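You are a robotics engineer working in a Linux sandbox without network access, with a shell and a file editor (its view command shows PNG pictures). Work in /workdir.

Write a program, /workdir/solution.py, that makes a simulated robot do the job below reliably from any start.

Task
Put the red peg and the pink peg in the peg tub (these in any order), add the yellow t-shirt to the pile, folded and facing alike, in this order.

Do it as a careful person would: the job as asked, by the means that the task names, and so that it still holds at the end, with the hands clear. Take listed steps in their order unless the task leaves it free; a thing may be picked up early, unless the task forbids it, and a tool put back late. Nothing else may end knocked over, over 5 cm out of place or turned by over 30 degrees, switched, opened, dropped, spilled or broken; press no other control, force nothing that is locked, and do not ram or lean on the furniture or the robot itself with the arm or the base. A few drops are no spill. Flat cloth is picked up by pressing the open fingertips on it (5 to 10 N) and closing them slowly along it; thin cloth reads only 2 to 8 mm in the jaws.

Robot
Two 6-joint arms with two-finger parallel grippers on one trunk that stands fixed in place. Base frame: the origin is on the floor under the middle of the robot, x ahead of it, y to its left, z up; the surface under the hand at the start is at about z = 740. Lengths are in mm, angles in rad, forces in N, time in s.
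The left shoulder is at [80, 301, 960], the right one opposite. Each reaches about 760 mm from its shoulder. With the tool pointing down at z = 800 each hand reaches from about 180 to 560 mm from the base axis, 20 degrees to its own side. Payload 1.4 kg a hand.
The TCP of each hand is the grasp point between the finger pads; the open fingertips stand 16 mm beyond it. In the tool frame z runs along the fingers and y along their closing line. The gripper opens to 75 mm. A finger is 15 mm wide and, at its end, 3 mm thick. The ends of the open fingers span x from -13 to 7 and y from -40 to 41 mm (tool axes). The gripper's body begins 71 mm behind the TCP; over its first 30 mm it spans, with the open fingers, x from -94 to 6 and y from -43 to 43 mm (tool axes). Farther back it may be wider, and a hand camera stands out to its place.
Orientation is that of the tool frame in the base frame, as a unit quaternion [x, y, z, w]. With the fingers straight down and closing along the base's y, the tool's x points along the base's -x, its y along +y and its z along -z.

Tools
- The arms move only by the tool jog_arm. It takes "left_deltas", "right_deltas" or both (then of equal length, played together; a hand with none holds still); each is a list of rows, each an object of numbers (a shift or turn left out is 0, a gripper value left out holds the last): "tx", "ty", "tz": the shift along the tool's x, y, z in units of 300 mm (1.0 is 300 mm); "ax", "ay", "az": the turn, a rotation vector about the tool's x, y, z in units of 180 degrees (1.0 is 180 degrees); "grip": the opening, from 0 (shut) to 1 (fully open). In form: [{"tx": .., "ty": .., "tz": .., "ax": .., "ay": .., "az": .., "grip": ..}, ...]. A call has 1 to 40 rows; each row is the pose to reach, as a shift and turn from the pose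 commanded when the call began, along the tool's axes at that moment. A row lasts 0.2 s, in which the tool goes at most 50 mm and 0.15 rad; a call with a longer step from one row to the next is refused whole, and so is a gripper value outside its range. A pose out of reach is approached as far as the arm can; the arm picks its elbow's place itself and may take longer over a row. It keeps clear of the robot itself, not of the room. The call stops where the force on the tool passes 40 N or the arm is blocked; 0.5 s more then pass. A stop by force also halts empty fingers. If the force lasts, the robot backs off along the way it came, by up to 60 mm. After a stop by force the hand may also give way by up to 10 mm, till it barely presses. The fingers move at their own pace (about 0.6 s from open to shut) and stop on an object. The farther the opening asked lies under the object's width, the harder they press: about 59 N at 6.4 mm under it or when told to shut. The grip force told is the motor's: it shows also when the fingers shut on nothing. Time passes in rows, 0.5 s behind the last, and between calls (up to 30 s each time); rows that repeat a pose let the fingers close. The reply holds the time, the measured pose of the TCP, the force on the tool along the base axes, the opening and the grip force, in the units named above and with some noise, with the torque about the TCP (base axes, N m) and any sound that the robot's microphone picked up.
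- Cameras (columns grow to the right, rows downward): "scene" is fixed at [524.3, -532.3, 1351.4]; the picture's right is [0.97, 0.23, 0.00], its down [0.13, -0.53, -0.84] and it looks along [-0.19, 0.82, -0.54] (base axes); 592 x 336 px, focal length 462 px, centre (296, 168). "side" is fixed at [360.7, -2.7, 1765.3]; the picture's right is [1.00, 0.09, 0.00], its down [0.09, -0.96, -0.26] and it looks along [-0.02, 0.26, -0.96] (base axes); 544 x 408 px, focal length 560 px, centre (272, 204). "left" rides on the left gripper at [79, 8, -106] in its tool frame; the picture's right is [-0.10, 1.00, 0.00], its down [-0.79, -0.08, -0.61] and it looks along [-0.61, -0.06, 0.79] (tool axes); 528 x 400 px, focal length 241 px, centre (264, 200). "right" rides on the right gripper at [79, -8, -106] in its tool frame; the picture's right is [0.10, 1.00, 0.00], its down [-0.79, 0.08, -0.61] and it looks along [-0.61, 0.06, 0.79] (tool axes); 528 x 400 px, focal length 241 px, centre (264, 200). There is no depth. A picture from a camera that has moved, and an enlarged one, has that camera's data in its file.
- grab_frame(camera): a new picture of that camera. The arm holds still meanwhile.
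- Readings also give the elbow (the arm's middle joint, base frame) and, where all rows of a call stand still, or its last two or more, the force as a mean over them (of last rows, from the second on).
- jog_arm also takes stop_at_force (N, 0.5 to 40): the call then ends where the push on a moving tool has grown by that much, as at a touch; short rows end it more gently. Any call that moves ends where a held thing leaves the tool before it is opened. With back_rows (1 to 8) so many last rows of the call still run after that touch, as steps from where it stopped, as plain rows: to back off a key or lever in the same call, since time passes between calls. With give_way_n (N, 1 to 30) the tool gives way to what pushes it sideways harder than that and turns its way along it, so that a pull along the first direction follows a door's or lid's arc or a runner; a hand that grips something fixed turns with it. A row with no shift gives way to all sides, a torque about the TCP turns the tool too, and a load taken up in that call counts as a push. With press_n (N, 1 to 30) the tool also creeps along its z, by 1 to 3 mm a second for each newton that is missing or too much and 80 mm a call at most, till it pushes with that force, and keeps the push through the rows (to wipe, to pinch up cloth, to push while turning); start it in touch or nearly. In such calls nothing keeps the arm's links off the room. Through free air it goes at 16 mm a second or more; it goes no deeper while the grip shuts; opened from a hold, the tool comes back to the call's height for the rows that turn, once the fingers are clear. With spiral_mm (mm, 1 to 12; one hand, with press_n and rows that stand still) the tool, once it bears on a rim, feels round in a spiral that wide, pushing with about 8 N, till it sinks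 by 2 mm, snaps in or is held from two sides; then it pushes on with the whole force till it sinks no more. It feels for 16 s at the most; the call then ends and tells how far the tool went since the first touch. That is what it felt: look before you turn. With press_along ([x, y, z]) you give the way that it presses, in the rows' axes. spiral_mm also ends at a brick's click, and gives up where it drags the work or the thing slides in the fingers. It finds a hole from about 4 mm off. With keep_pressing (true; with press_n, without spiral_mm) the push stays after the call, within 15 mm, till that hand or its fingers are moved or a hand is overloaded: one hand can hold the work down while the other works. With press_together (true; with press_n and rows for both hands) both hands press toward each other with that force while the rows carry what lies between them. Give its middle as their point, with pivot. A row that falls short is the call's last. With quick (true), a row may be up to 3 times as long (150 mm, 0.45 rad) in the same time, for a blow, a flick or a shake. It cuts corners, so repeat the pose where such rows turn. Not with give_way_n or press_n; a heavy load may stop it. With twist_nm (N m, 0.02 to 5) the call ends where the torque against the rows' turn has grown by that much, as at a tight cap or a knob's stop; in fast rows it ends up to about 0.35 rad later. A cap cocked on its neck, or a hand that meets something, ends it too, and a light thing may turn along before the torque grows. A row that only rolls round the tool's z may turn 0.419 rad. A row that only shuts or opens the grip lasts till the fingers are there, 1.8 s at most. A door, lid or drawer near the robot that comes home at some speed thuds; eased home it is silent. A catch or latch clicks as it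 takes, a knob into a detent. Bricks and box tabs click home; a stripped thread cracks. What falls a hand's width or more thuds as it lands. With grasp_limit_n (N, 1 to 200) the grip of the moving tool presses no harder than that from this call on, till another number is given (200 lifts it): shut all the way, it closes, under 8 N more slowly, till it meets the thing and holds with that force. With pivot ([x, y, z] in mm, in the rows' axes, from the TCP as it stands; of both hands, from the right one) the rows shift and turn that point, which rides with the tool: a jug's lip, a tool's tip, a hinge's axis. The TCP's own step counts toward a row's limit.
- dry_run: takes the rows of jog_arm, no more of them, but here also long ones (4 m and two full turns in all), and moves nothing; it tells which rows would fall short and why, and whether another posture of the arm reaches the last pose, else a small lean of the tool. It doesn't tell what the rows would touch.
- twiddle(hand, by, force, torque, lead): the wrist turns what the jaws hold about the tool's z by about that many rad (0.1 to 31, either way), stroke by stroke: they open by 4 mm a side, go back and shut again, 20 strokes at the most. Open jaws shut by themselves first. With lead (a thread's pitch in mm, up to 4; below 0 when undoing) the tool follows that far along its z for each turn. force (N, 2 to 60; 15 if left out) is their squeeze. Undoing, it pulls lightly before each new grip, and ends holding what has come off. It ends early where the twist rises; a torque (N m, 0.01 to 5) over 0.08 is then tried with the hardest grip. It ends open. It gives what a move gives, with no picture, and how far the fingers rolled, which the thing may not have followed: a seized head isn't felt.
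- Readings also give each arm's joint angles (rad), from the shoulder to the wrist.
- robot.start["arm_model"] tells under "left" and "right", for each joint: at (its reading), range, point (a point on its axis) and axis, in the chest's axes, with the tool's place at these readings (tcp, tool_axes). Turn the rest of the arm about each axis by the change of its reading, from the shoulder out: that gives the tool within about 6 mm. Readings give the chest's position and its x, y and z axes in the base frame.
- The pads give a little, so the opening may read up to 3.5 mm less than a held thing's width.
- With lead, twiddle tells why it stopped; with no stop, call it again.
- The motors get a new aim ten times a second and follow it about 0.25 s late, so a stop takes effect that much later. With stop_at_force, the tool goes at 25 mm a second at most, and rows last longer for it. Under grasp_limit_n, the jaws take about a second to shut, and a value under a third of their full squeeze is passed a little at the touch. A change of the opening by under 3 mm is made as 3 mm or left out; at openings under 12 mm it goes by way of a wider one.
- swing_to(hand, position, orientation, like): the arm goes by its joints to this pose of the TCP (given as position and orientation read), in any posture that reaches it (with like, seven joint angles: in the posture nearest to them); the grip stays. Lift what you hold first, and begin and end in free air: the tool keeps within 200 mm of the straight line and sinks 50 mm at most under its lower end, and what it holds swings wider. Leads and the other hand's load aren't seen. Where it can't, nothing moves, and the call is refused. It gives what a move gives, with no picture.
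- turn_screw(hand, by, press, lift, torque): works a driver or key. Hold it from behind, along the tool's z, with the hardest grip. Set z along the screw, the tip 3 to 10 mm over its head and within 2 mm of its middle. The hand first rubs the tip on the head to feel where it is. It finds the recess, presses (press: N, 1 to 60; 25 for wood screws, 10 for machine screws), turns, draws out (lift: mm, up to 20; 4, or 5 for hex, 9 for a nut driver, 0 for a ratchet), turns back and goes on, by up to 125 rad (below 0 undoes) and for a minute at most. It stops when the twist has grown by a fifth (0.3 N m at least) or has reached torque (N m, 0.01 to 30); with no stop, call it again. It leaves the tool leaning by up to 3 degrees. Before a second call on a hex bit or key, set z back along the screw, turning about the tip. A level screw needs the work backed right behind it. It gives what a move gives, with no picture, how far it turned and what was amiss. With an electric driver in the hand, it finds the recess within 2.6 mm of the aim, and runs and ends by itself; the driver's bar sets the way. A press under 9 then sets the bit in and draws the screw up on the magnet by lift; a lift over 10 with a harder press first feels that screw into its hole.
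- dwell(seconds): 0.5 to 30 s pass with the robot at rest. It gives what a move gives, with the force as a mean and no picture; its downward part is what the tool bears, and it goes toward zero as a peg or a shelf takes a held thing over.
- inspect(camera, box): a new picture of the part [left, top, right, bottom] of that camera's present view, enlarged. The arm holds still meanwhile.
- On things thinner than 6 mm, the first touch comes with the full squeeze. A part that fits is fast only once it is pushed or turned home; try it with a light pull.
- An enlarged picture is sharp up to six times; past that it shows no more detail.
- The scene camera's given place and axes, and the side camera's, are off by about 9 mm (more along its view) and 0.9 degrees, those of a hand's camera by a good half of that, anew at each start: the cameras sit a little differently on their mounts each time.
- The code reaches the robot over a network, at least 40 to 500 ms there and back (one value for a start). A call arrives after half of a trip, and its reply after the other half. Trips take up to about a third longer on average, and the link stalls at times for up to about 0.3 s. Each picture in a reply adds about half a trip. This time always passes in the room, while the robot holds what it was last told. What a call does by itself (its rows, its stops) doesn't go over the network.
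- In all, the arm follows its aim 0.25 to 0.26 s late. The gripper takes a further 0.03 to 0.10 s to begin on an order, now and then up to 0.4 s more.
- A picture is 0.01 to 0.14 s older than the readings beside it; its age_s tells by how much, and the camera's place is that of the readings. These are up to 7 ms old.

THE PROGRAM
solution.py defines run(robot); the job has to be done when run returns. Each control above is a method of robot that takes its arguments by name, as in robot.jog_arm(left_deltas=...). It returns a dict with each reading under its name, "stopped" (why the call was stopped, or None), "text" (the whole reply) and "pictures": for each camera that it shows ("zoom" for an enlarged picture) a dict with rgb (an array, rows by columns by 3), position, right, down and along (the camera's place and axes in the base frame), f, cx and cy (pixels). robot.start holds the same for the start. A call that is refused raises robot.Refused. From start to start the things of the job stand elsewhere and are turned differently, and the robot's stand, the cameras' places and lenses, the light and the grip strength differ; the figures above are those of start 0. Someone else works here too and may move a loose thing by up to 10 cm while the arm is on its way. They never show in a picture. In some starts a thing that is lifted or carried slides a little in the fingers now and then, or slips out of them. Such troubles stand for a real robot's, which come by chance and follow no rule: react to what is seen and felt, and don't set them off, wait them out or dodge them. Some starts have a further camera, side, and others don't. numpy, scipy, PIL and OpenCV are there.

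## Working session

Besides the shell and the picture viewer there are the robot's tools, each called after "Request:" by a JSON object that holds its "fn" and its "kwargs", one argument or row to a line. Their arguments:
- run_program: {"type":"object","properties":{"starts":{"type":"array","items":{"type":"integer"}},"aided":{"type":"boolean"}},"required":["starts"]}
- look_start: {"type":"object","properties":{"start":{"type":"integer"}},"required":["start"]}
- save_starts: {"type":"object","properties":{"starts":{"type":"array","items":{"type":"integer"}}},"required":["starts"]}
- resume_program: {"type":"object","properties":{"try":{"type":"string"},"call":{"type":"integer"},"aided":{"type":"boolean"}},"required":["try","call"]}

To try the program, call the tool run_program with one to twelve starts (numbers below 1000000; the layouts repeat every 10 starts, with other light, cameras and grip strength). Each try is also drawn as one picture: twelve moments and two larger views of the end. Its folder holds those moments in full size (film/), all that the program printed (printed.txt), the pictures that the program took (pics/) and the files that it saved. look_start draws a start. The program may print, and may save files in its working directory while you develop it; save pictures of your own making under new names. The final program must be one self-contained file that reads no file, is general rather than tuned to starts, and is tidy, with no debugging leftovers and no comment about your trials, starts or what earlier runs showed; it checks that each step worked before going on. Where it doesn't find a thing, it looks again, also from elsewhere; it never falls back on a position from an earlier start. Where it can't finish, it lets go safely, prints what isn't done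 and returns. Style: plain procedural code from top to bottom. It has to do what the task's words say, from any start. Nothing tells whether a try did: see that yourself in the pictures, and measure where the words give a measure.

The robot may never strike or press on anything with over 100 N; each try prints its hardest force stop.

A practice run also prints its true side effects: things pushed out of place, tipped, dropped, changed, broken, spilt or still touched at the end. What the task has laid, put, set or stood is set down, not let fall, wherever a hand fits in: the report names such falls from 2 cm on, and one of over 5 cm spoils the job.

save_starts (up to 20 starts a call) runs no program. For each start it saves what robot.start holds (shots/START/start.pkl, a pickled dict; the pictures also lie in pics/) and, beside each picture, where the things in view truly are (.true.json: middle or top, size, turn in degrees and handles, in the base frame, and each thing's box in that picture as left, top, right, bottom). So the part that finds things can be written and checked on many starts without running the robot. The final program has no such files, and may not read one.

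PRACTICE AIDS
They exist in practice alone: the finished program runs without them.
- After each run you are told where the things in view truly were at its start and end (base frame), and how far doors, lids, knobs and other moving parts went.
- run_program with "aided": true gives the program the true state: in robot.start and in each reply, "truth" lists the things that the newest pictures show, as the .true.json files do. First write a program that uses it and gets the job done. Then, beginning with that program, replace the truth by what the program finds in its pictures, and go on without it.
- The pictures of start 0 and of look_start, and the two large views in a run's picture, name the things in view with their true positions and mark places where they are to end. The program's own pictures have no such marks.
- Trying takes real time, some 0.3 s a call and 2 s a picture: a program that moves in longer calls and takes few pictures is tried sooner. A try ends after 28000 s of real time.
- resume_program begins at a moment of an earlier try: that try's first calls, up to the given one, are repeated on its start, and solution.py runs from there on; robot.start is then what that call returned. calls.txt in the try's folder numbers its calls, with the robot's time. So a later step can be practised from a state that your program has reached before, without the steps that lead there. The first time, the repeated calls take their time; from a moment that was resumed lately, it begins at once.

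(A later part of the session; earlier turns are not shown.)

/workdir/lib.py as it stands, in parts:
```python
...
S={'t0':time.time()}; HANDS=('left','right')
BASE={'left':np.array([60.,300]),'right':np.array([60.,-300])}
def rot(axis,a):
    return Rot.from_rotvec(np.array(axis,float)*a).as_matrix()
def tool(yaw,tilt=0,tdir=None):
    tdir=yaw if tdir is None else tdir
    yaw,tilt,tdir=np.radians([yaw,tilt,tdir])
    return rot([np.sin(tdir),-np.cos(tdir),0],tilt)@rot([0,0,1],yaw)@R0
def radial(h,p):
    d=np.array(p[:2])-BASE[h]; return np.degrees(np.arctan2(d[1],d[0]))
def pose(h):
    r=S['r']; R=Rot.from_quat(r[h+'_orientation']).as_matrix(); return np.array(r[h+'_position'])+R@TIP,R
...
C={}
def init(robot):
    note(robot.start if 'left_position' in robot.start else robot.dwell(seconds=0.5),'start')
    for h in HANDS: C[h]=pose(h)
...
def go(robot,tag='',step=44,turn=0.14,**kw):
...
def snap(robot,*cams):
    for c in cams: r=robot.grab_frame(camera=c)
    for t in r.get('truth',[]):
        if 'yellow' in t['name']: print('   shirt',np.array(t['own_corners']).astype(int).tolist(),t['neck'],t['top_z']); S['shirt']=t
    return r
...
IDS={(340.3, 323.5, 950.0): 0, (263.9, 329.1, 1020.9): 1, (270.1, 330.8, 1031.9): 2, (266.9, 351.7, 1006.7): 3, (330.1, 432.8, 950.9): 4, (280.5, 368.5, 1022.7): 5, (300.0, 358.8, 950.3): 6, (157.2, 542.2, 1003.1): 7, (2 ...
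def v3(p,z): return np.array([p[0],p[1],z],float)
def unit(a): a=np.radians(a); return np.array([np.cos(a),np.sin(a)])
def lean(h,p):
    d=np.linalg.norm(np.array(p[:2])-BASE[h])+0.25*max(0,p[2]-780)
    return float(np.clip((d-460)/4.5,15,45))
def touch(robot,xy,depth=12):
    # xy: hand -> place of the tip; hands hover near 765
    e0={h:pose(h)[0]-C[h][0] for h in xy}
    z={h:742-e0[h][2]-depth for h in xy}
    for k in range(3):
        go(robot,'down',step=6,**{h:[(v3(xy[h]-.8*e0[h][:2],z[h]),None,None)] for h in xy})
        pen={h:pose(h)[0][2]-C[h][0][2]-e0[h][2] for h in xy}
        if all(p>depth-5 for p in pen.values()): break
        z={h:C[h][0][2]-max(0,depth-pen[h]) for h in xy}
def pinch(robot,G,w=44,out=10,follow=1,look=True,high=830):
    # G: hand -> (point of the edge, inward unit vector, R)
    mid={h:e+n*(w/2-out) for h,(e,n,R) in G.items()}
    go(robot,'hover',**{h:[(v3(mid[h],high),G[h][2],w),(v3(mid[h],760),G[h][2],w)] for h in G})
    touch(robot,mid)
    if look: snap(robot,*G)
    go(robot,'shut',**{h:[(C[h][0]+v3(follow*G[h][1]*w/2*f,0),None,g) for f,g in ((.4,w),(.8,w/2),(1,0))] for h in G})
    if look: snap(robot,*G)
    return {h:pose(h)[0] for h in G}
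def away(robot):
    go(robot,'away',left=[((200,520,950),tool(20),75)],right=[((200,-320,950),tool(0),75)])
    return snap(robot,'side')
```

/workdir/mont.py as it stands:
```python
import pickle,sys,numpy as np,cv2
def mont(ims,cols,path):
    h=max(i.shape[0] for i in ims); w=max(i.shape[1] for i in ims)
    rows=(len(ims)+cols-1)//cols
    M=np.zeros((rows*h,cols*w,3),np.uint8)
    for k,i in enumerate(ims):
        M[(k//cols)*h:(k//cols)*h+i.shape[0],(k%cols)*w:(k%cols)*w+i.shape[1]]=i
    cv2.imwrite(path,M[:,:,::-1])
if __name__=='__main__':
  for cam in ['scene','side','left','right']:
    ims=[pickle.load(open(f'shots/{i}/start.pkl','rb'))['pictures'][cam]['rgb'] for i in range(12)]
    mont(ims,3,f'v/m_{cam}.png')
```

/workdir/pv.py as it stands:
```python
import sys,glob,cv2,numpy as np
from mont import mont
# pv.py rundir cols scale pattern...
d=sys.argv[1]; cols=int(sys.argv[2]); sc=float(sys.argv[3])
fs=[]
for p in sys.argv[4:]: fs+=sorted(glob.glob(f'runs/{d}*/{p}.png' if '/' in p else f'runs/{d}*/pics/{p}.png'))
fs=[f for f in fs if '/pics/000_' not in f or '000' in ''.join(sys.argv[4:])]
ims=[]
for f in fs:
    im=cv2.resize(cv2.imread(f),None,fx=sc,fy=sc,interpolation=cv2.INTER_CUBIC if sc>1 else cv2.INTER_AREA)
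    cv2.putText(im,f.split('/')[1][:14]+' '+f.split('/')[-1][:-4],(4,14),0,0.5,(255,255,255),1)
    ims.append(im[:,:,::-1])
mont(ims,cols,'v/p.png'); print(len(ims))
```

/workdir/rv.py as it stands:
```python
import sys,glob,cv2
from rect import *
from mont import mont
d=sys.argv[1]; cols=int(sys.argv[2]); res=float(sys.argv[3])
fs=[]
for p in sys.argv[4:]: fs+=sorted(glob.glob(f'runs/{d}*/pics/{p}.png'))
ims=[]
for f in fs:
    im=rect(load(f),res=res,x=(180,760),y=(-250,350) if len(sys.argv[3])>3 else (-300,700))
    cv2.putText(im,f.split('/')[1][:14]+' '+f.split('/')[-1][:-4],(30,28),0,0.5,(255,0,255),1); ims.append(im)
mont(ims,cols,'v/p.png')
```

Request:
{"fn": "run_program", "kwargs": {
  "starts": [10,12,19,9,2,0],
  "aided": true
}}

```text
start 10: the program ran to its end; ended at 20 s after 16 calls; force stops 0; side effects: none; picture: runs/008_start10/film.png
truly, at the start (base frame, mm): red peg middle [286.0, 262.0, 748.0], turned -32.0 degrees; peg tub middle [622.0, 402.0, 757.0], turned -75.0 degrees; pink peg middle [454.0, 266.0, 748.0], turned -16.0 degrees; yellow t-shirt middle [491.0, 50.0, 742.0], its own corners (two of the hem, then the upper outer ends) [[259.0, -117.0, 742.0], [260.0, 216.0, 742.0], [606.0, 302.0, 743.0], [606.0, -203.0, 743.0]], the middle of its top edge [694.0, 50.0, 742.0], 100% lying open; folded blue t-shirt middle [376.0, 452.0, 771.0], turned -88.0 degrees; folded white t-shirt middle [374.0, 456.0, 750.0], turned -91.0 degrees; side panel middle [285.0, -345.0, 768.0], turned -90.0 degrees; side panel middle [337.0, -345.0, 768.0], turned -90.0 degrees; green roof middle [425.0, -341.0, 750.0], turned -90.0 degrees
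truly, at the end (base frame, mm): red peg middle [286.0, 262.0, 748.0], turned -32.0 degrees; peg tub middle [622.0, 402.0, 757.0], turned -75.0 degrees; pink peg middle [454.0, 266.0, 748.0], turned -16.0 degrees; yellow t-shirt middle [483.0, 71.0, 745.0], its own corners (two of the hem, then the upper outer ends) [[266.0, 51.0, 762.0], [249.0, 194.0, 742.0], [595.0, 285.0, 742.0], [618.0, 30.0, 761.0]], the middle of its top edge [684.0, 32.0, 742.0], 74% lying open; folded blue t-shirt middle [376.0, 452.0, 771.0], turned -88.0 degrees; folded white t-shirt middle [374.0, 456.0, 750.0], turned -91.0 degrees; side panel middle [337.0, -345.0, 768.0], turned -90.0 degrees; side panel middle [285.0, -345.0, 768.0], turned -90.0 degrees; green roof middle [425.0, -341.0, 750.0], turned -90.0 degrees
start t=0.0 real=0  | l [255 302 964] F[0 0 0] w75.1 | r [266   2 937] F[ 0  0 -1] w75.1
10 {}
hover t=3.0 real=3  | l [ 280 -105  768] F[0 0 3] w43.9 | r [ 563 -166  772] F[1 0 1] w43.9
down t=5.3 real=18  | l [ 289 -118  744] F[-2  4  8] w43.9 | r [ 576 -164  745] F[-3  1  7] w43.9
   shirt [[264, -119, 746], [259, 213, 742], [605, 302, 743], [607, -202, 742]] [694.0, 50.0, 742.0] 749.0
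shut t=8.0 real=83  | l [ 293 -120  744] F[-2  3  8] w1.1 | r [ 579 -166  744] F[-4  1  7] w2.5
   shirt [[278, -132, 746], [249, 194, 742], [595, 285, 742], [610, -192, 743]] [684.0, 34.0, 742.0] 757.0
got [[320. 216.]
 [ 34. 170.]]
fold t=12.4 real=158  | l [292  20 790] F[ 4 -6 -2] w1.1 | r [573  46 826] F[-10  -8   0] w2.3
   shirt [[270, 12, 789], [249, 194, 742], [595, 285, 742], [612, 27, 829]] [684.0, 33.0, 742.0] 839.0
open t=13.9 real=174  | l [300  19 817] F[ 2 -6 -1] w40.0 | r [589  64 865] F[-12 -10  -1] w40.3
up t=15.1 real=176  | l [298 104 899] F[-2  0 -4] w40.0 | r [539   5 901] F[9 8 4] w40.3
away t=18.0 real=179  | l [202 519 947] F[-4 -6 -4] w75.1 | r [ 208 -322  951] F[5 2 3] w75.1
   shirt [[266, 51, 762], [249, 194, 742], [595, 285, 742], [618, 30, 761]] [684.0, 32.0, 742.0] 768.0
look t=20.2 real=182  | l [200 517 948] F[-5 -6 -3] w75.1 | r [336 -58 959] F[-8 -6 -6] w75.1
   shirt [[266, 51, 762], [249, 194, 742], [595, 285, 742], [618, 30, 761]] [684.0, 32.0, 742.0] 768.0

start 12: the program ran to its end; ended at 19 s after 16 calls; force stops 0; side effects: none; picture: runs/008_start12/film.png
truly, at the start (base frame, mm): red peg middle [305.0, 283.0, 748.0], turned 0.0 degrees; peg tub middle [717.0, 515.0, 757.0], turned -89.0 degrees; pink peg middle [313.0, 244.0, 748.0], turned -3.0 degrees; yellow t-shirt middle [491.0, 50.0, 742.0], its own corners (two of the hem, then the upper outer ends) [[259.0, -117.0, 742.0], [260.0, 216.0, 742.0], [606.0, 302.0, 743.0], [606.0, -203.0, 743.0]], the middle of its top edge [694.0, 50.0, 742.0], 100% lying open; folded blue t-shirt middle [401.0, 462.0, 771.0], turned -86.0 degrees; folded white t-shirt middle [402.0, 468.0, 750.0], turned -89.0 degrees; side panel middle [285.0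, -345.0, 768.0], turned -90.0 degrees; side panel middle [337.0, -345.0, 768.0], turned -90.0 degrees; green roof middle [425.0, -341.0, 750.0], turned -90.0 degrees
truly, at the end (base frame, mm): red peg middle [305.0, 283.0, 748.0], turned 0.0 degrees; peg tub middle [717.0, 515.0, 757.0], turned -89.0 degrees; pink peg middle [313.0, 244.0, 748.0], turned -3.0 degrees; yellow t-shirt middle [496.0, 75.0, 745.0], its own corners (two of the hem, then the upper outer ends) [[290.0, 46.0, 754.0], [259.0, 195.0, 742.0], [600.0, 295.0, 742.0], [637.0, 25.0, 759.0]], the middle of its top edge [696.0, 45.0, 742.0], 75% lying open; folded blue t-shirt middle [401.0, 462.0, 771.0], turned -86.0 degrees; folded white t-shirt middle [402.0, 468.0, 750.0], turned -89.0 degrees; side panel middle [337.0, -345.0, 768.0], turned -90.0 degrees; side panel middle [285.0, -345.0, 768.0], turned -90.0 degrees; green roof middle [425.0, -341.0, 750.0], turned -90.0 degrees
start t=0.0 real=0  | l [247 308 934] F[0 0 0] w74.9 | r [269  -4 936] F[0 0 0] w74.9
12 {'follow': 1}
hover t=3.0 real=3  | l [ 280 -107  769] F[ 0 -1  2] w43.9 | r [ 561 -167  771] F[0 1 3] w43.9
down t=5.1 real=17  | l [ 291 -120  751] F[-3  3 10] w43.9 | r [ 571 -165  745] F[-9 -1  7] w43.9
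   shirt [[265, -121, 742], [258, 212, 742], [605, 302, 743], [606, -203, 742]] [694.0, 50.0, 742.0] 747.0
shut t=7.0 real=63  | l [ 311 -118  752] F[-1 -4 11] w1.8 | r [ 591 -154  745] F[-8 -4  6] w3.6
   shirt [[303, -111, 741], [259, 194, 742], [599, 295, 742], [610, -192, 747]] [697.0, 47.0, 742.0] 759.0
got [[332. 203.]
 [ 52. 168.]]
fold t=11.2 real=144  | l [307  21 785] F[ 4 -6 -3] w1.8 | r [586  34 823] F[-11  -8   0] w3.6
   shirt [[301, 25, 773], [259, 195, 742], [600, 295, 742], [617, 8, 827]] [696.0, 45.0, 742.0] 840.0
open t=12.6 real=163  | l [315  20 811] F[ 1 -3 -3] w39.8 | r [602  53 858] F[-11 -10   0] w39.5
up t=13.7 real=167  | l [316 103 896] F[-1 -1 -4] w39.8 | r [553  -8 892] F[10  8  4] w39.5
away t=16.5 real=170  | l [204 521 948] F[-4 -5 -3] w74.6 | r [ 212 -321  949] F[5 1 2] w74.6
   shirt [[290, 46, 754], [259, 195, 742], [600, 295, 742], [637, 25, 759]] [696.0, 45.0, 742.0] 773.0
look t=18.6 real=173  | l [201 519 949] F[-5 -5 -4] w74.6 | r [336 -56 960] F[-6 -7 -4] w74.6
   shirt [[290, 46, 754], [259, 195, 742], [600, 295, 742], [637, 25, 759]] [696.0, 45.0, 742.0] 773.0

start 19: the program ran to its end; ended at 20 s after 16 calls; force stops 0; side effects: none; picture: runs/008_start19/film.png
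truly, at the start (base frame, mm): red peg middle [277.0, 243.0, 748.0], turned -9.0 degrees; peg tub middle [656.0, 547.0, 757.0], turned 112.0 degrees; pink peg middle [338.0, 290.0, 748.0], turned 0.0 degrees; yellow t-shirt middle [491.0, 50.0, 742.0], its own corners (two of the hem, then the upper outer ends) [[259.0, -117.0, 742.0], [260.0, 216.0, 742.0], [606.0, 302.0, 743.0], [606.0, -203.0, 743.0]], the middle of its top edge [694.0, 50.0, 742.0], 100% lying open; folded blue t-shirt middle [391.0, 433.0, 771.0], turned -82.0 degrees; folded white t-shirt middle [391.0, 441.0, 750.0], turned -85.0 degrees; side panel middle [285.0, -345.0, 768.0], turned -90.0 degrees; side panel middle [337.0, -345.0, 768.0], turned -90.0 degrees; green roof middle [425.0, -341.0, 750.0], turned -90.0 degrees
truly, at the end (base frame, mm): red peg middle [277.0, 243.0, 748.0], turned -9.0 degrees; peg tub middle [656.0, 547.0, 757.0], turned 112.0 degrees; pink peg middle [338.0, 290.0, 748.0], turned 0.0 degrees; yellow t-shirt middle [489.0, 77.0, 745.0], its own corners (two of the hem, then the upper outer ends) [[274.0, 46.0, 752.0], [257.0, 208.0, 742.0], [605.0, 295.0, 742.0], [624.0, 42.0, 757.0]], the middle of its top edge [688.0, 41.0, 742.0], 76% lying open; folded blue t-shirt middle [391.0, 433.0, 771.0], turned -82.0 degrees; folded white t-shirt middle [391.0, 441.0, 750.0], turned -85.0 degrees; side panel middle [337.0, -345.0, 768.0], turned -90.0 degrees; side panel middle [285.0, -345.0, 768.0], turned -90.0 degrees; green roof middle [425.0, -341.0, 750.0], turned -90.0 degrees
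start t=0.0 real=0  | l [272 407 933] F[ 0  0 -1] w75.0 | r [266  11 937] F[-1 -1  0] w75.0
19 {'uh': 35, 'yh0': 20, 'th0': 8, 'yh1': 65, 'th1': 40, 'follow': 1, 'us': 290}
hover t=3.4 real=3  | l [ 296 -105  771] F[ 1 -1  2] w43.9 | r [ 546 -160  770] F[0 1 1] w43.9
down t=5.4 real=13  | l [ 301 -112  744] F[-1  0  9] w43.9 | r [ 557 -158  741] F[-6  0  6] w43.9
   shirt [[260, -117, 742], [260, 216, 742], [606, 302, 743], [606, -202, 742]] [694.0, 50.0, 742.0] 747.0
shut t=7.3 real=56  | l [309 -96 743] F[ 3 -9  9] w2.1 | r [ 574 -146  741] F[-13  -6   5] w3.0
   shirt [[280, -112, 752], [257, 207, 742], [602, 300, 743], [603, -176, 746]] [693.0, 48.0, 742.0] 761.0
got [[315. 195.]
 [ 50. 146.]]
fold t=11.4 real=142  | l [307   3 773] F[ 3 -5 -2] w2.1 | r [568  27 813] F[-14 -11   0] w3.0
   shirt [[274, 18, 770], [257, 208, 742], [605, 295, 742], [619, 28, 828]] [687.0, 41.0, 742.0] 838.0
open t=13.7 real=170  | l [314  -2 800] F[ 3 -6 -2] w40.0 | r [585  48 850] F[-9 -7  0] w39.8
up t=14.9 real=171  | l [314  83 884] F[-1 -2 -5] w40.0 | r [533 -13 888] F[9 8 3] w39.8
away t=18.0 real=175  | l [205 518 947] F[-4 -7 -4] w75.0 | r [ 208 -322  953] F[5 3 3] w75.0
   shirt [[274, 46, 752], [257, 208, 742], [605, 295, 742], [624, 42, 757]] [688.0, 41.0, 742.0] 767.0
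look t=20.1 real=178  | l [203 517 947] F[-4 -6 -3] w75.0 | r [337 -61 959] F[-7 -8 -4] w75.0
   shirt [[274, 46, 752], [257, 208, 742], [605, 295, 742], [624, 42, 757]] [688.0, 41.0, 742.0] 767.0

start 9: the program ran to its end; ended at 31 s after 16 calls; force stops 0; side effects: none; picture: runs/008_start9/film.png
truly, at the start (base frame, mm): red peg middle [277.0, 243.0, 748.0], turned -9.0 degrees; peg tub middle [656.0, 547.0, 757.0], turned 112.0 degrees; pink peg middle [338.0, 290.0, 748.0], turned 0.0 degrees; yellow t-shirt middle [491.0, 50.0, 742.0], its own corners (two of the hem, then the upper outer ends) [[259.0, -117.0, 742.0], [260.0, 216.0, 742.0], [606.0, 302.0, 743.0], [606.0, -203.0, 743.0]], the middle of its top edge [694.0, 50.0, 742.0], 100% lying open; folded blue t-shirt middle [391.0, 433.0, 771.0], turned -82.0 degrees; folded white t-shirt middle [391.0, 441.0, 750.0], turned -85.0 degrees; side panel middle [285.0, -345.0, 768.0], turned -90.0 degrees; side panel middle [337.0, -345.0, 768.0], turned -90.0 degrees; green roof middle [425.0, -341.0, 750.0], turned -90.0 degrees
truly, at the end (base frame, mm): red peg middle [277.0, 243.0, 748.0], turned -9.0 degrees; peg tub middle [656.0, 547.0, 757.0], turned 112.0 degrees; pink peg middle [338.0, 290.0, 748.0], turned 0.0 degrees; yellow t-shirt middle [480.0, 63.0, 746.0], its own corners (two of the hem, then the upper outer ends) [[269.0, 3.0, 762.0], [254.0, 191.0, 742.0], [601.0, 277.0, 742.0], [590.0, 9.0, 764.0]], the middle of its top edge [679.0, 22.0, 742.0], 74% lying open; folded blue t-shirt middle [391.0, 433.0, 771.0], turned -82.0 degrees; folded white t-shirt middle [391.0, 441.0, 750.0], turned -85.0 degrees; side panel middle [337.0, -345.0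, 768.0], turned -90.0 degrees; side panel middle [285.0, -345.0, 768.0], turned -90.0 degrees; green roof middle [425.0, -341.0, 750.0], turned -90.0 degrees
start t=0.0 real=0  | l [286 333 933] F[-1 -1  0] w75.0 | r [269  27 936] F[ 0  0 -1] w75.0
9 {'uh': 35, 'yh0': 20, 'th0': 8, 'yh1': 65, 'th1': 40, 'end': 125, 'us': 290, 'w': 36}
hover t=3.2 real=3  | l [ 294 -105  772] F[ 1 -1  2] w35.9 | r [ 545 -163  770] F[1 2 2] w35.9
down t=5.5 real=14  | l [ 297 -110  744] F[-8 13  9] w36.1 | r [ 553 -162  741] F[-12  -3   7] w35.9
   shirt [[261, -119, 742], [259, 215, 742], [606, 302, 743], [608, -202, 742]] [694.0, 50.0, 742.0] 747.0
shut t=16.8 real=205  | l [ 300 -111  744] F[-6 11  8] w4.2 | r [ 559 -163  741] F[-10  -1   6] w2.9
   shirt [[276, -125, 746], [251, 191, 742], [595, 286, 742], [597, -208, 742]] [689.0, 36.0, 742.0] 758.0
got [[300. 212.]
 [ 41. 161.]]
fold t=21.4 real=294  | l [298   1 793] F[ 4 -7 -4] w3.8 | r [549  22 847] F[-11  -9  -1] w2.9
   shirt [[269, 14, 785], [254, 191, 742], [601, 277, 742], [591, -3, 832]] [679.0, 22.0, 742.0] 863.0
open t=23.7 real=310  | l [304  -1 821] F[ 1 -3 -3] w39.9 | r [568  38 884] F[-11 -10  -1] w39.9
up t=25.0 real=312  | l [304  82 904] F[-2 -1 -6] w39.9 | r [518 -21 920] F[10  9  4] w39.9
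away t=28.0 real=315  | l [206 517 945] F[-4 -5 -4] w74.8 | r [ 210 -321  952] F[4 2 2] w75.0
   shirt [[269, 3, 762], [254, 191, 742], [601, 277, 742], [590, 9, 764]] [679.0, 22.0, 742.0] 782.0
look t=30.3 real=317  | l [203 516 946] F[-4 -7 -5] w74.8 | r [338 -61 961] F[-6 -7 -6] w75.0
   shirt [[269, 3, 762], [254, 191, 742], [601, 277, 742], [590, 9, 764]] [679.0, 22.0, 742.0] 782.0

start 2: the program ran to its end; ended at 20 s after 16 calls; force stops 0; side effects: none; picture: runs/008_start2/film.png
truly, at the start (base frame, mm): red peg middle [305.0, 283.0, 748.0], turned 0.0 degrees; peg tub middle [717.0, 515.0, 757.0], turned -89.0 degrees; pink peg middle [313.0, 244.0, 748.0], turned -3.0 degrees; yellow t-shirt middle [491.0, 50.0, 742.0], its own corners (two of the hem, then the upper outer ends) [[259.0, -117.0, 742.0], [260.0, 216.0, 742.0], [606.0, 302.0, 743.0], [606.0, -203.0, 743.0]], the middle of its top edge [694.0, 50.0, 742.0], 100% lying open; folded blue t-shirt middle [401.0, 462.0, 771.0], turned -86.0 degrees; folded white t-shirt middle [402.0, 468.0, 750.0], turned -89.0 degrees; side panel middle [285.0, -345.0, 768.0], turned -90.0 degrees; side panel middle [337.0, -345.0, 768.0], turned -90.0 degrees; green roof middle [425.0, -341.0, 750.0], turned -90.0 degrees
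truly, at the end (base frame, mm): red peg middle [305.0, 283.0, 748.0], turned 0.0 degrees; peg tub middle [717.0, 515.0, 757.0], turned -89.0 degrees; pink peg middle [313.0, 244.0, 748.0], turned -3.0 degrees; yellow t-shirt middle [491.0, 71.0, 746.0], its own corners (two of the hem, then the upper outer ends) [[282.0, 37.0, 748.0], [253.0, 192.0, 742.0], [596.0, 296.0, 742.0], [620.0, -33.0, 765.0]], the middle of its top edge [691.0, 46.0, 742.0], 77% lying open; folded blue t-shirt middle [401.0, 462.0, 771.0], turned -86.0 degrees; folded white t-shirt middle [402.0, 468.0, 750.0], turned -89.0 degrees; side panel middle [337.0, -345.0, 768.0], turned -90.0 degrees; side panel middle [285.0, -345.0, 768.0], turned -90.0 degrees; green roof middle [425.0, -341.0, 750.0], turned -90.0 degrees
start t=0.0 real=0  | l [ 267  331 1016] F[0 0 0] w74.9 | r [267  10 937] F[0 0 0] w74.9
2 {'end': 125, 'follow': 1, 'w': 36}
hover t=3.2 real=3  | l [ 276 -111  769] F[ 0 -1  2] w36.0 | r [ 563 -169  770] F[1 2 2] w36.0
down t=5.2 real=15  | l [ 285 -123  751] F[-4  5 11] w36.0 | r [ 574 -167  745] F[-2  1  6] w36.0
   shirt [[264, -122, 741], [258, 211, 742], [604, 302, 743], [607, -202, 741]] [694.0, 50.0, 742.0] 747.0
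shut t=7.4 real=60  | l [ 306 -122  752] F[ 0 -4 10] w1.7 | r [ 586 -162  745] F[-9 -3  6] w2.6
   shirt [[297, -114, 741], [253, 192, 742], [594, 297, 742], [615, -196, 744]] [694.0, 49.0, 742.0] 759.0
got [[327. 211.]
 [ 47. 172.]]
fold t=11.7 real=153  | l [303   8 799] F[ 4 -8 -3] w1.7 | r [581  21 850] F[-8 -6  1] w2.6
   shirt [[286, 24, 780], [253, 192, 742], [596, 296, 742], [616, -1, 857]] [691.0, 46.0, 742.0] 866.0
open t=13.7 real=174  | l [310   7 828] F[ 2 -4 -2] w39.6 | r [595  38 883] F[-12  -9  -1] w40.6
up t=14.9 real=181  | l [310  93 912] F[-1 -1 -4] w39.6 | r [546 -24 916] F[10  7  4] w40.6
away t=17.8 real=185  | l [203 518 947] F[-4 -5 -3] w74.6 | r [ 210 -319  951] F[5 2 3] w74.9
   shirt [[282, 37, 748], [253, 192, 742], [596, 296, 742], [620, -33, 765]] [691.0, 46.0, 742.0] 778.0
look t=20.0 real=188  | l [201 517 948] F[-4 -6 -4] w74.6 | r [337 -55 961] F[-6 -6 -4] w74.9
   shirt [[282, 37, 748], [253, 192, 742], [596, 296, 742], [620, -33, 765]] [691.0, 46.0, 742.0] 778.0

start 0: the program ran to its end; ended at 22 s after 16 calls; force stops 0; side effects: none; picture: runs/008_start0/film.png
truly, at the start (base frame, mm): red peg middle [286.0, 262.0, 748.0], turned -32.0 degrees; peg tub middle [622.0, 402.0, 757.0], turned -75.0 degrees; pink peg middle [454.0, 266.0, 748.0], turned -16.0 degrees; yellow t-shirt middle [491.0, 50.0, 742.0], its own corners (two of the hem, then the upper outer ends) [[259.0, -117.0, 742.0], [260.0, 216.0, 742.0], [606.0, 302.0, 743.0], [606.0, -203.0, 743.0]], the middle of its top edge [694.0, 50.0, 742.0], 100% lying open; folded blue t-shirt middle [376.0, 452.0, 771.0], turned -88.0 degrees; folded white t-shirt middle [374.0, 456.0, 750.0], turned -91.0 degrees; side panel middle [285.0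, -345.0, 768.0], turned -90.0 degrees; side panel middle [337.0, -345.0, 768.0], turned -90.0 degrees; green roof middle [425.0, -341.0, 750.0], turned -90.0 degrees
truly, at the end (base frame, mm): red peg middle [286.0, 262.0, 748.0], turned -32.0 degrees; peg tub middle [622.0, 402.0, 757.0], turned -75.0 degrees; pink peg middle [454.0, 266.0, 748.0], turned -16.0 degrees; yellow t-shirt middle [492.0, 73.0, 746.0], its own corners (two of the hem, then the upper outer ends) [[312.0, -111.0, 742.0], [255.0, 205.0, 742.0], [600.0, 300.0, 742.0], [628.0, 27.0, 760.0]], the middle of its top edge [692.0, 49.0, 742.0], 81% lying open; folded blue t-shirt middle [376.0, 452.0, 771.0], turned -88.0 degrees; folded white t-shirt middle [374.0, 456.0, 750.0], turned -91.0 degrees; side panel middle [337.0, -345.0, 768.0], turned -90.0 degrees; side panel middle [285.0, -345.0, 768.0], turned -90.0 degrees; green roof middle [425.0, -341.0, 750.0], turned -90.0 degrees
start t=0.0 real=0  | l [337 324 934] F[ 0  0 -1] w75.0 | r [270  -4 935] F[-1  0  0] w75.0
0 {'uh': 25, 'yh0': 35, 'th0': 15, 'yh1': 65, 'th1': 40, 'end': 150, 'follow': 1, 'us': 290, 'ys1': 5}
hover t=3.2 real=3  | l [ 288 -106  771] F[ 0 -1  2] w44.0 | r [ 547 -160  772] F[0 0 2] w44.0
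down t=5.5 real=17  | l [ 295 -115  744] F[-2  2  8] w44.0 | r [ 559 -157  744] F[-5  1  7] w44.0
   shirt [[261, -117, 742], [259, 216, 742], [606, 302, 743], [607, -202, 742]] [694.0, 50.0, 742.0] 747.0
shut t=7.8 real=83  | l [ 309 -105  744] F[ 2 -6 10] w0.0 | r [ 575 -147  744] F[-11  -6   6] w5.6
   shirt [[289, -119, 747], [255, 206, 742], [600, 300, 743], [605, -188, 750]] [692.0, 49.0, 742.0] 760.0
got [[316. 196.]
 [ 50. 154.]]
fold t=12.4 real=160  | l [308  12 777] F[ 2 -3  0] w0.0 | r [569  43 803] F[-14 -12  -1] w3.1
   shirt [[310, -112, 742], [255, 205, 742], [600, 300, 742], [610, 13, 807]] [692.0, 49.0, 742.0] 823.0
open t=14.6 real=184  | l [316  13 797] F[ 2 -5 -2] w40.0 | r [587  63 839] F[-10  -8   1] w40.1
up t=15.8 real=185  | l [315  97 881] F[-1  0 -4] w40.0 | r [535  -1 877] F[9 8 2] w40.1
away t=18.9 real=188  | l [204 519 947] F[-4 -6 -4] w75.0 | r [ 212 -323  951] F[5 2 2] w75.0
   shirt [[312, -111, 742], [255, 205, 742], [600, 300, 742], [628, 27, 760]] [692.0, 49.0, 742.0] 787.0
look t=21.2 real=192  | l [200 517 948] F[-4 -6 -4] w75.0 | r [337 -59 961] F[-6 -6 -5] w75.0
   shirt [[312, -111, 742], [255, 205, 742], [600, 300, 742], [628, 27, 760]] [692.0, 49.0, 742.0] 787.0
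```

```bash
cd /workdir; ls runs; ls runs/008*/pics | head -50
```

```text
002_start7
003_start0
004_start0
005_start10
006_start10
007_start10
008_start0
008_start10
008_start12
008_start19
008_start2
008_start9
runs/008_start0/pics:
000_left.json
000_left.png
000_right.json
000_right.png
000_scene.json
000_scene.png
000_side.json
000_side.png
004_right.json
004_right.png
005_left.json
005_left.png
007_right.json
007_right.png
008_left.json
008_left.png
011_right.json
011_right.png
012_left.json
012_left.png
017_side.json
017_side.png
019_right.json
019_right.png

runs/008_start10/pics:
000_left.json
000_left.png
000_right.json
000_right.png
000_scene.json
000_scene.png
000_side.json
000_side.png
004_right.json
004_right.png
005_left.json
005_left.png
007_right.json
007_right.png
008_left.json
008_left.png
011_right.json
011_right.png
012_left.json
012_left.png
017_side.json
017_side.png
019_right.json
```

```bash
cd /workdir; python3 pv.py 008 6 0.6 '007_right' '008_left' '011_right' '012_left' '019_right'
```

```text
27
```

View /workdir/v/p.png

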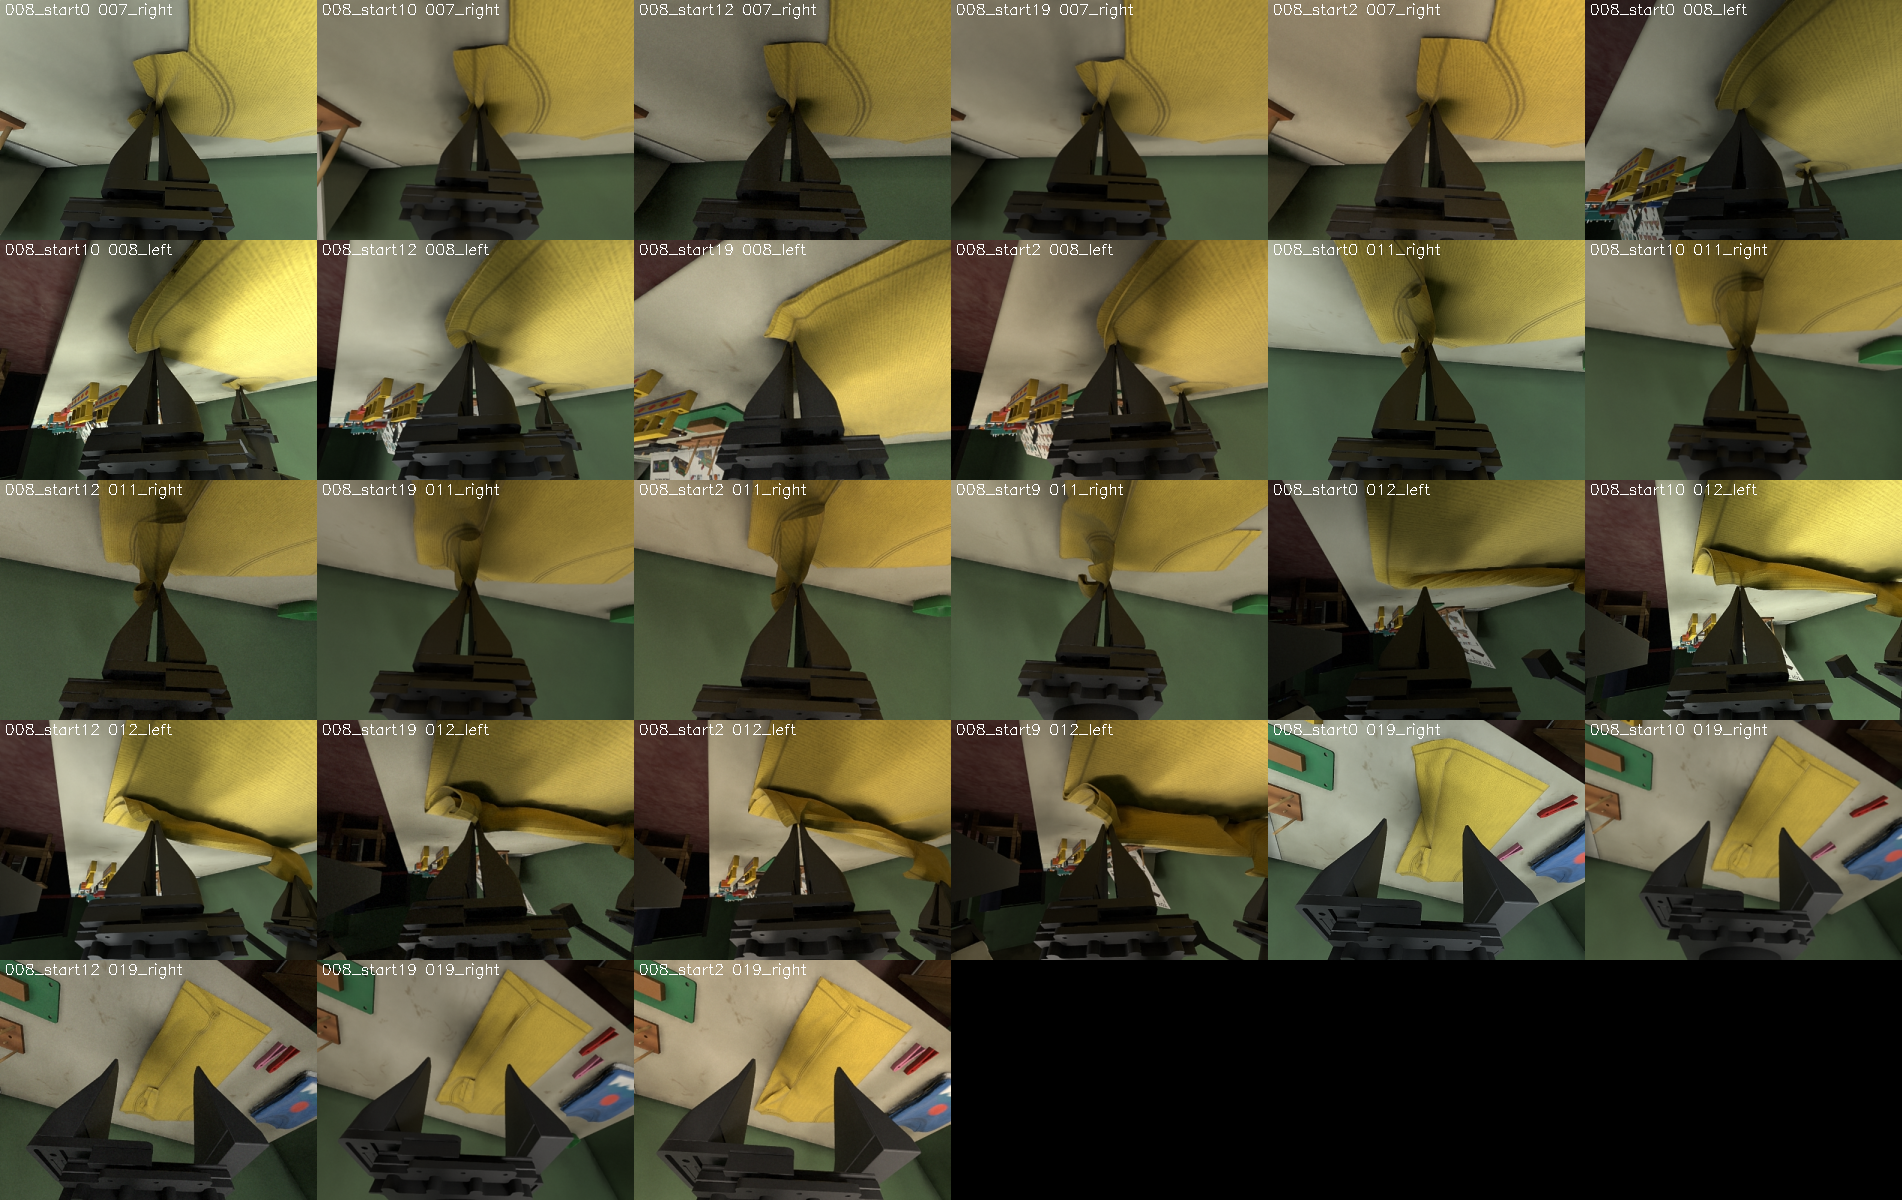

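```bash
cd /workdir; cp v/p.png v/q.png; python3 rv.py 008 3 1.2001 '017_side'; mv v/p.png v/r.png
```

```text
(no output)
```

View /workdir/v/r.png

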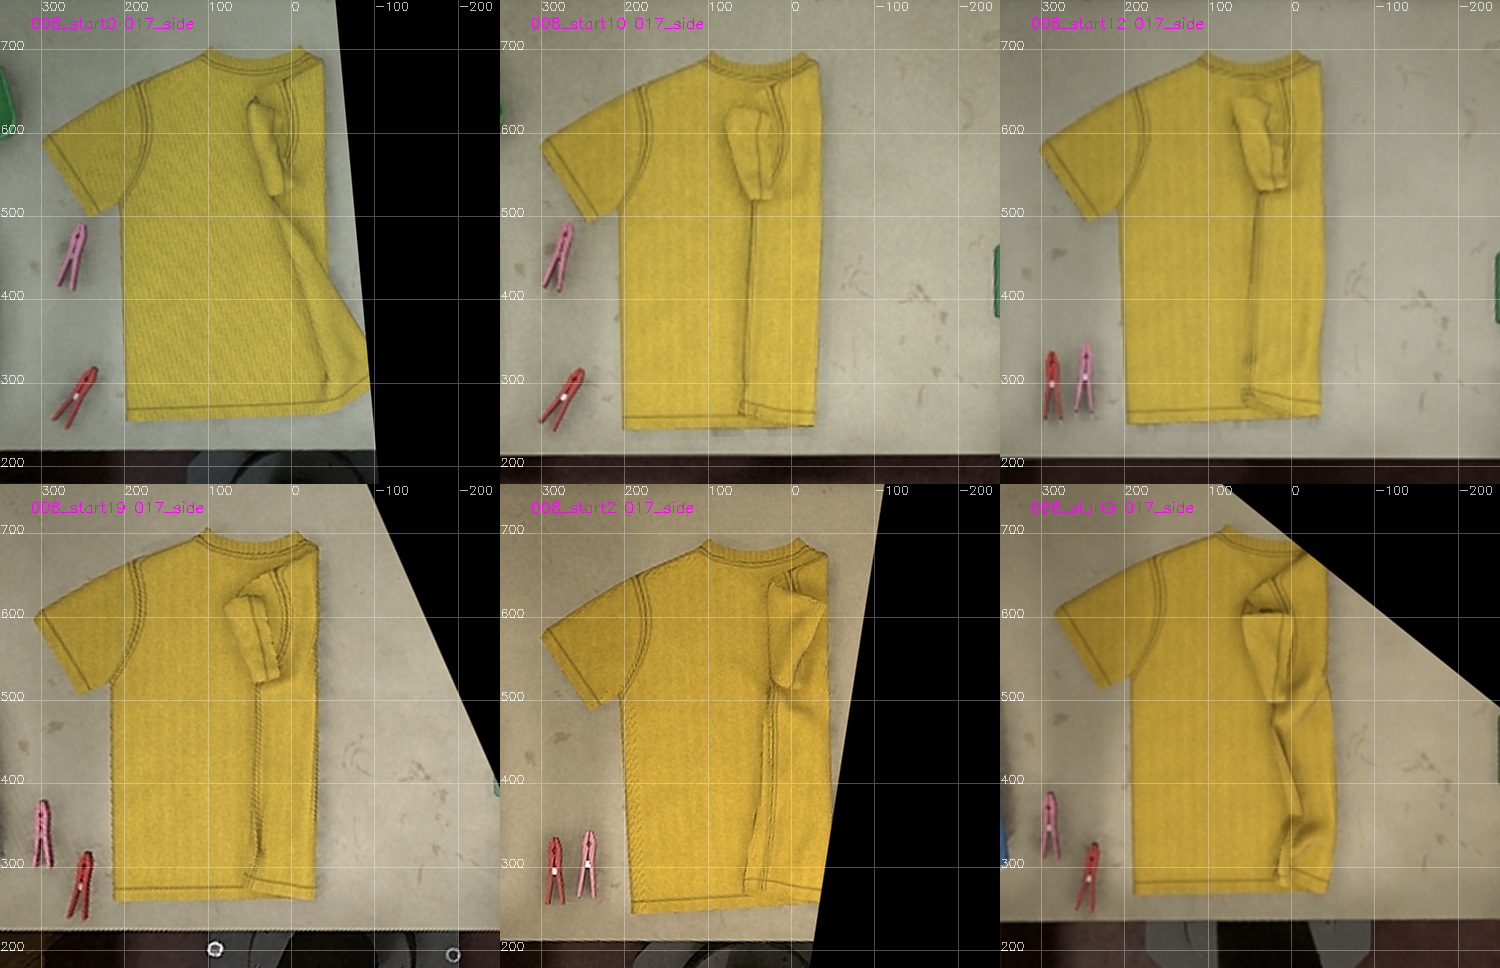

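```bash
cd /workdir; python3 - <<'E'
s=open('lib.py').read()
s=s.replace("def rot(axis,a):","LOG=open('log.txt','w',buffering=1)\nimport builtins\ndef print(*a): builtins.print(*a,file=LOG)\ndef rot(axis,a):",1)
s=s.replace("""    e0={h:pose(h)[0]-C[h][0] for h in xy}
""","""    e0={h:pose(h)[0]-C[h][0] for h in xy}
    xy={h:xy[h]-20*C[h][1][:2,2] for h in xy}
""")
s=s.replace("def pinch(robot,G,w=44,out=10,follow=1,look=True,high=830):","def pinch(robot,G,w=44,out=10,follow=1,look=True,high=830,low=760):").replace("(v3(mid[h],760),G[h][2],w)","(v3(mid[h]-14*G[h][2][:2,2],low),G[h][2],w)")
s=s.replace("((.4,w),(.8,w/2),(1,0))","((.5,w*.6),(1,0))")
open('lib.py','w').write(s)
E
cat > e7.py <<'E'
Q=dict(zip(HANDS,(1,-1)))
def slide(robot,goal=(245,45)):
    c=np.array(S['shirt']['own_corners'])[:,:2]; o=(c[0]+c[1])/2; d=np.array(goal)-o
    p={h:o+[210,q*115] for h,q in Q.items()}
    go(robot,'hover',**{h:[(v3(p[h],z),tool(-q*40,25),20) for z in (830,760)] for h,q in Q.items()})
    touch(robot,p,depth=8)
    go(robot,'slide',step=15,**{h:[(C[h][0]+v3(d+[0,q*4]+d/np.linalg.norm(d)*8,0),None,None)] for h,q in Q.items()})
    go(robot,'up',**{h:[(pose(h)[0]+[0,0,90],None,None)] for h in Q}); snap(robot,'side')
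def side(robot,s,half=92,uh=28,yh0=48,th0=27,yh1=70,th1=40,us=312,ys0=15,ys1=15,end=140,k=.95,w=44,out=6,comb=45,zc=765,short=20):
    hs,hh=('left','right') if s>0 else ('right','left')
    c=np.array(S['shirt']['own_corners'])[:,:2]; hem=c[1 if s>0 else 0]; sl=c[2 if s>0 else 3]
    a=np.degrees(np.arctan2(*(sl-hem)[::-1]))-s*13.9; U=unit(a); V=unit(a+s*90); o=hem-V*166.5
    P=lambda u,v: o+u*U+v*V
    e=P(us,205+(us-250)*47/97)
    nh=unit(a+s*yh0-s*90); eh=P(uh-8,166.5)
    got=pinch(robot,{hs:(e,unit(a+s*ys0-s*90),tool(a+s*ys0,lean(hs,v3(e,760))+5)),hh:(eh,nh,tool(a+s*yh0,th0))},w=w,out=out,look=False)
    g={h:((got[h][:2]-o)@U,(got[h][:2]-o)@V) for h in got}; print('got',np.round(list(g.values())).tolist())
    W={hs:[],hh:[]}
    for f in np.linspace(0,1,9)[1:]:
        an=np.radians(f*end)
        d=g[hs][1]-half; p=v3(P(g[hs][0],half+d*np.cos(an)),748+k*d*np.sin(an))
        W[hs].append((p,tool(a+s*ys0-s*f*(ys0+ys1),lean(hs,p)+5*(1-f)),0))
        d=g[hh][1]-half; W[hh].append((v3(P(g[hh][0],half+d*np.cos(an)),748+k*d*np.sin(an)),tool(a+s*(yh0+(yh1-yh0)*f),th0+(th1-th0)*min(1,2*f)),0))
    go(robot,'fold',step=30,**W)
    go(robot,'open',**{hh:[(None,None,40),(C[hh][0]+[0,0,20]+v3(-V*8,0),None,40),(C[hh][0]+v3(-V*90,90),None,None)]})
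    d=g[hs][1]-half-short; p=v3(P(g[hs][0],half-d),zc+5); p2=v3(P(g[hs][0],half-d-comb),zc)
    R=tool(a-s*ys1,lean(hs,p2)+3)
    go(robot,'lay',step=25,**{hs:[(p,R,0)]}); snap(robot,hs)
    go(robot,'comb',step=20,**{hs:[(p,R,20),(p2,R,20),(p2+v3(-U*20,40),R,20),(p2+v3(-U*50,90),R,20)]})
    away(robot)
def half(robot,lift=220,v=62,comb=35):
    t=S['shirt']; c=np.array(t['own_corners'])[:,:2]; o=(c[0]+c[1])/2; nk=np.array(t['neck'][:2])
    a=np.degrees(np.arctan2(*(nk-o)[::-1])); U=unit(a); V=unit(a+90); o=nk-U*435
    got=pinch(robot,{h:(o+V*q*v,U,tool(a-q*88,30)) for h,q in Q.items()},w=50,out=10,low=785)
    go(robot,'lift',step=25,**{h:[(v3(got[h][:2]+U*du,740+z),None,0) for du,z in((0,60),(0,140),(10,lift))] for h in Q})
    snap(robot,'side'); nk=np.array(S['shirt']['neck'][:2]); L=(nk-o)@U-10-45; print('L',L)
    go(robot,'fold',step=25,**{h:[(v3(o+V*q*v+U*du,z),tool(a-q*yw,tl),0) for du,z,yw,tl in((L-190,935,88,33),(L-110,900,80,38),(L-40,840,72,40),(L,790,68,40))] for h,q in Q.items()})
    snap(robot,'left','right','side')
    go(robot,'comb',step=20,**{h:[(None,None,25),(C[h][0]+v3(U*comb,-8),tool(a-q*60,42),25),(C[h][0]+v3(U*comb+V*q*20,40),None,25),(C[h][0]+v3(V*q*60,90),None,25)] for h,q in Q.items()})
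    away(robot); snap(robot,'scene')
def carry(robot,w=64,t0=10):
    t=S['shirt']; nk=np.array(t['neck'][:2]); cen=np.array(t['centre'][:2]); a=0; U=unit(a)
    e=np.array([nk[0]-215,cen[1]])
    h='left'
    got=pinch(robot,{h:(e,U,tool(a-90,t0,0))},w=w,out=12,low=795)[h]
    pile=[t for t in robot.start['truth'] if 'blue' in t['name']][0]; b=pile['yaw']+90; B=unit(b); pc=np.array(pile['centre'][:2])
    W=[(v3(got[:2]+U*du,740+z),tool(a-90,tl,td),0) for du,z,tl,td in((5,50,10,0),(30,130,15,-10),(70,210,20,-20),(70,280,22,-30))]
    go(robot,'lift',step=25,left=W); snap(robot,'scene','right')
    far=pc+B*125; p0=C[h][0][:2]; W=[]
    for f in np.linspace(0,1,9)[1:]:
        p=p0+(far-p0)*f; p=p-unit(radial(h,p))*60*np.sin(np.pi*f)
        W.append((v3(p,1025),tool(a-90+f*(b-a+180),20+15*f**3,radial(h,p)*(1-f**3)+b*f**3),0))
    go(robot,'turn',step=25,turn=.1,left=W); snap(robot,'scene','side')
    W=[(v3(pc+B*du,z),tool(b+90,tl,b),0) for du,z,tl in((100,1000,35),(30,965,35),(-30,915,35),(-70,860,32),(-88,810,28))]
    go(robot,'lay',step=20,left=W); snap(robot,'scene','left')
    p=C[h][0]
    go(robot,'open',step=20,left=[(None,None,45),(p+v3(-B*25,10),None,45),(p+v3(-B*20,70),tool(b+90,10,b),45),(p+v3(B*20,130),None,45)])
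    away(robot); snap(robot,'scene')
def run(robot):
    init(robot); S['shirt']=[t for t in robot.start['truth'] if 'yellow' in t['name']][0]
    i=IDS[tuple(robot.start['left_position'])]
    kw=[dict(),dict(short=35,comb=55),dict(us=325,w=38,short=25,zc=760)][i%3]; print(i,kw)
    slide(robot); side(robot,-1,**kw); side(robot,1,**{**kw,'zc':kw.get('zc',765)+8}); half(robot); carry(robot)
E
cat lib.py e7.py > solution.py
```

```text
(no output)
```

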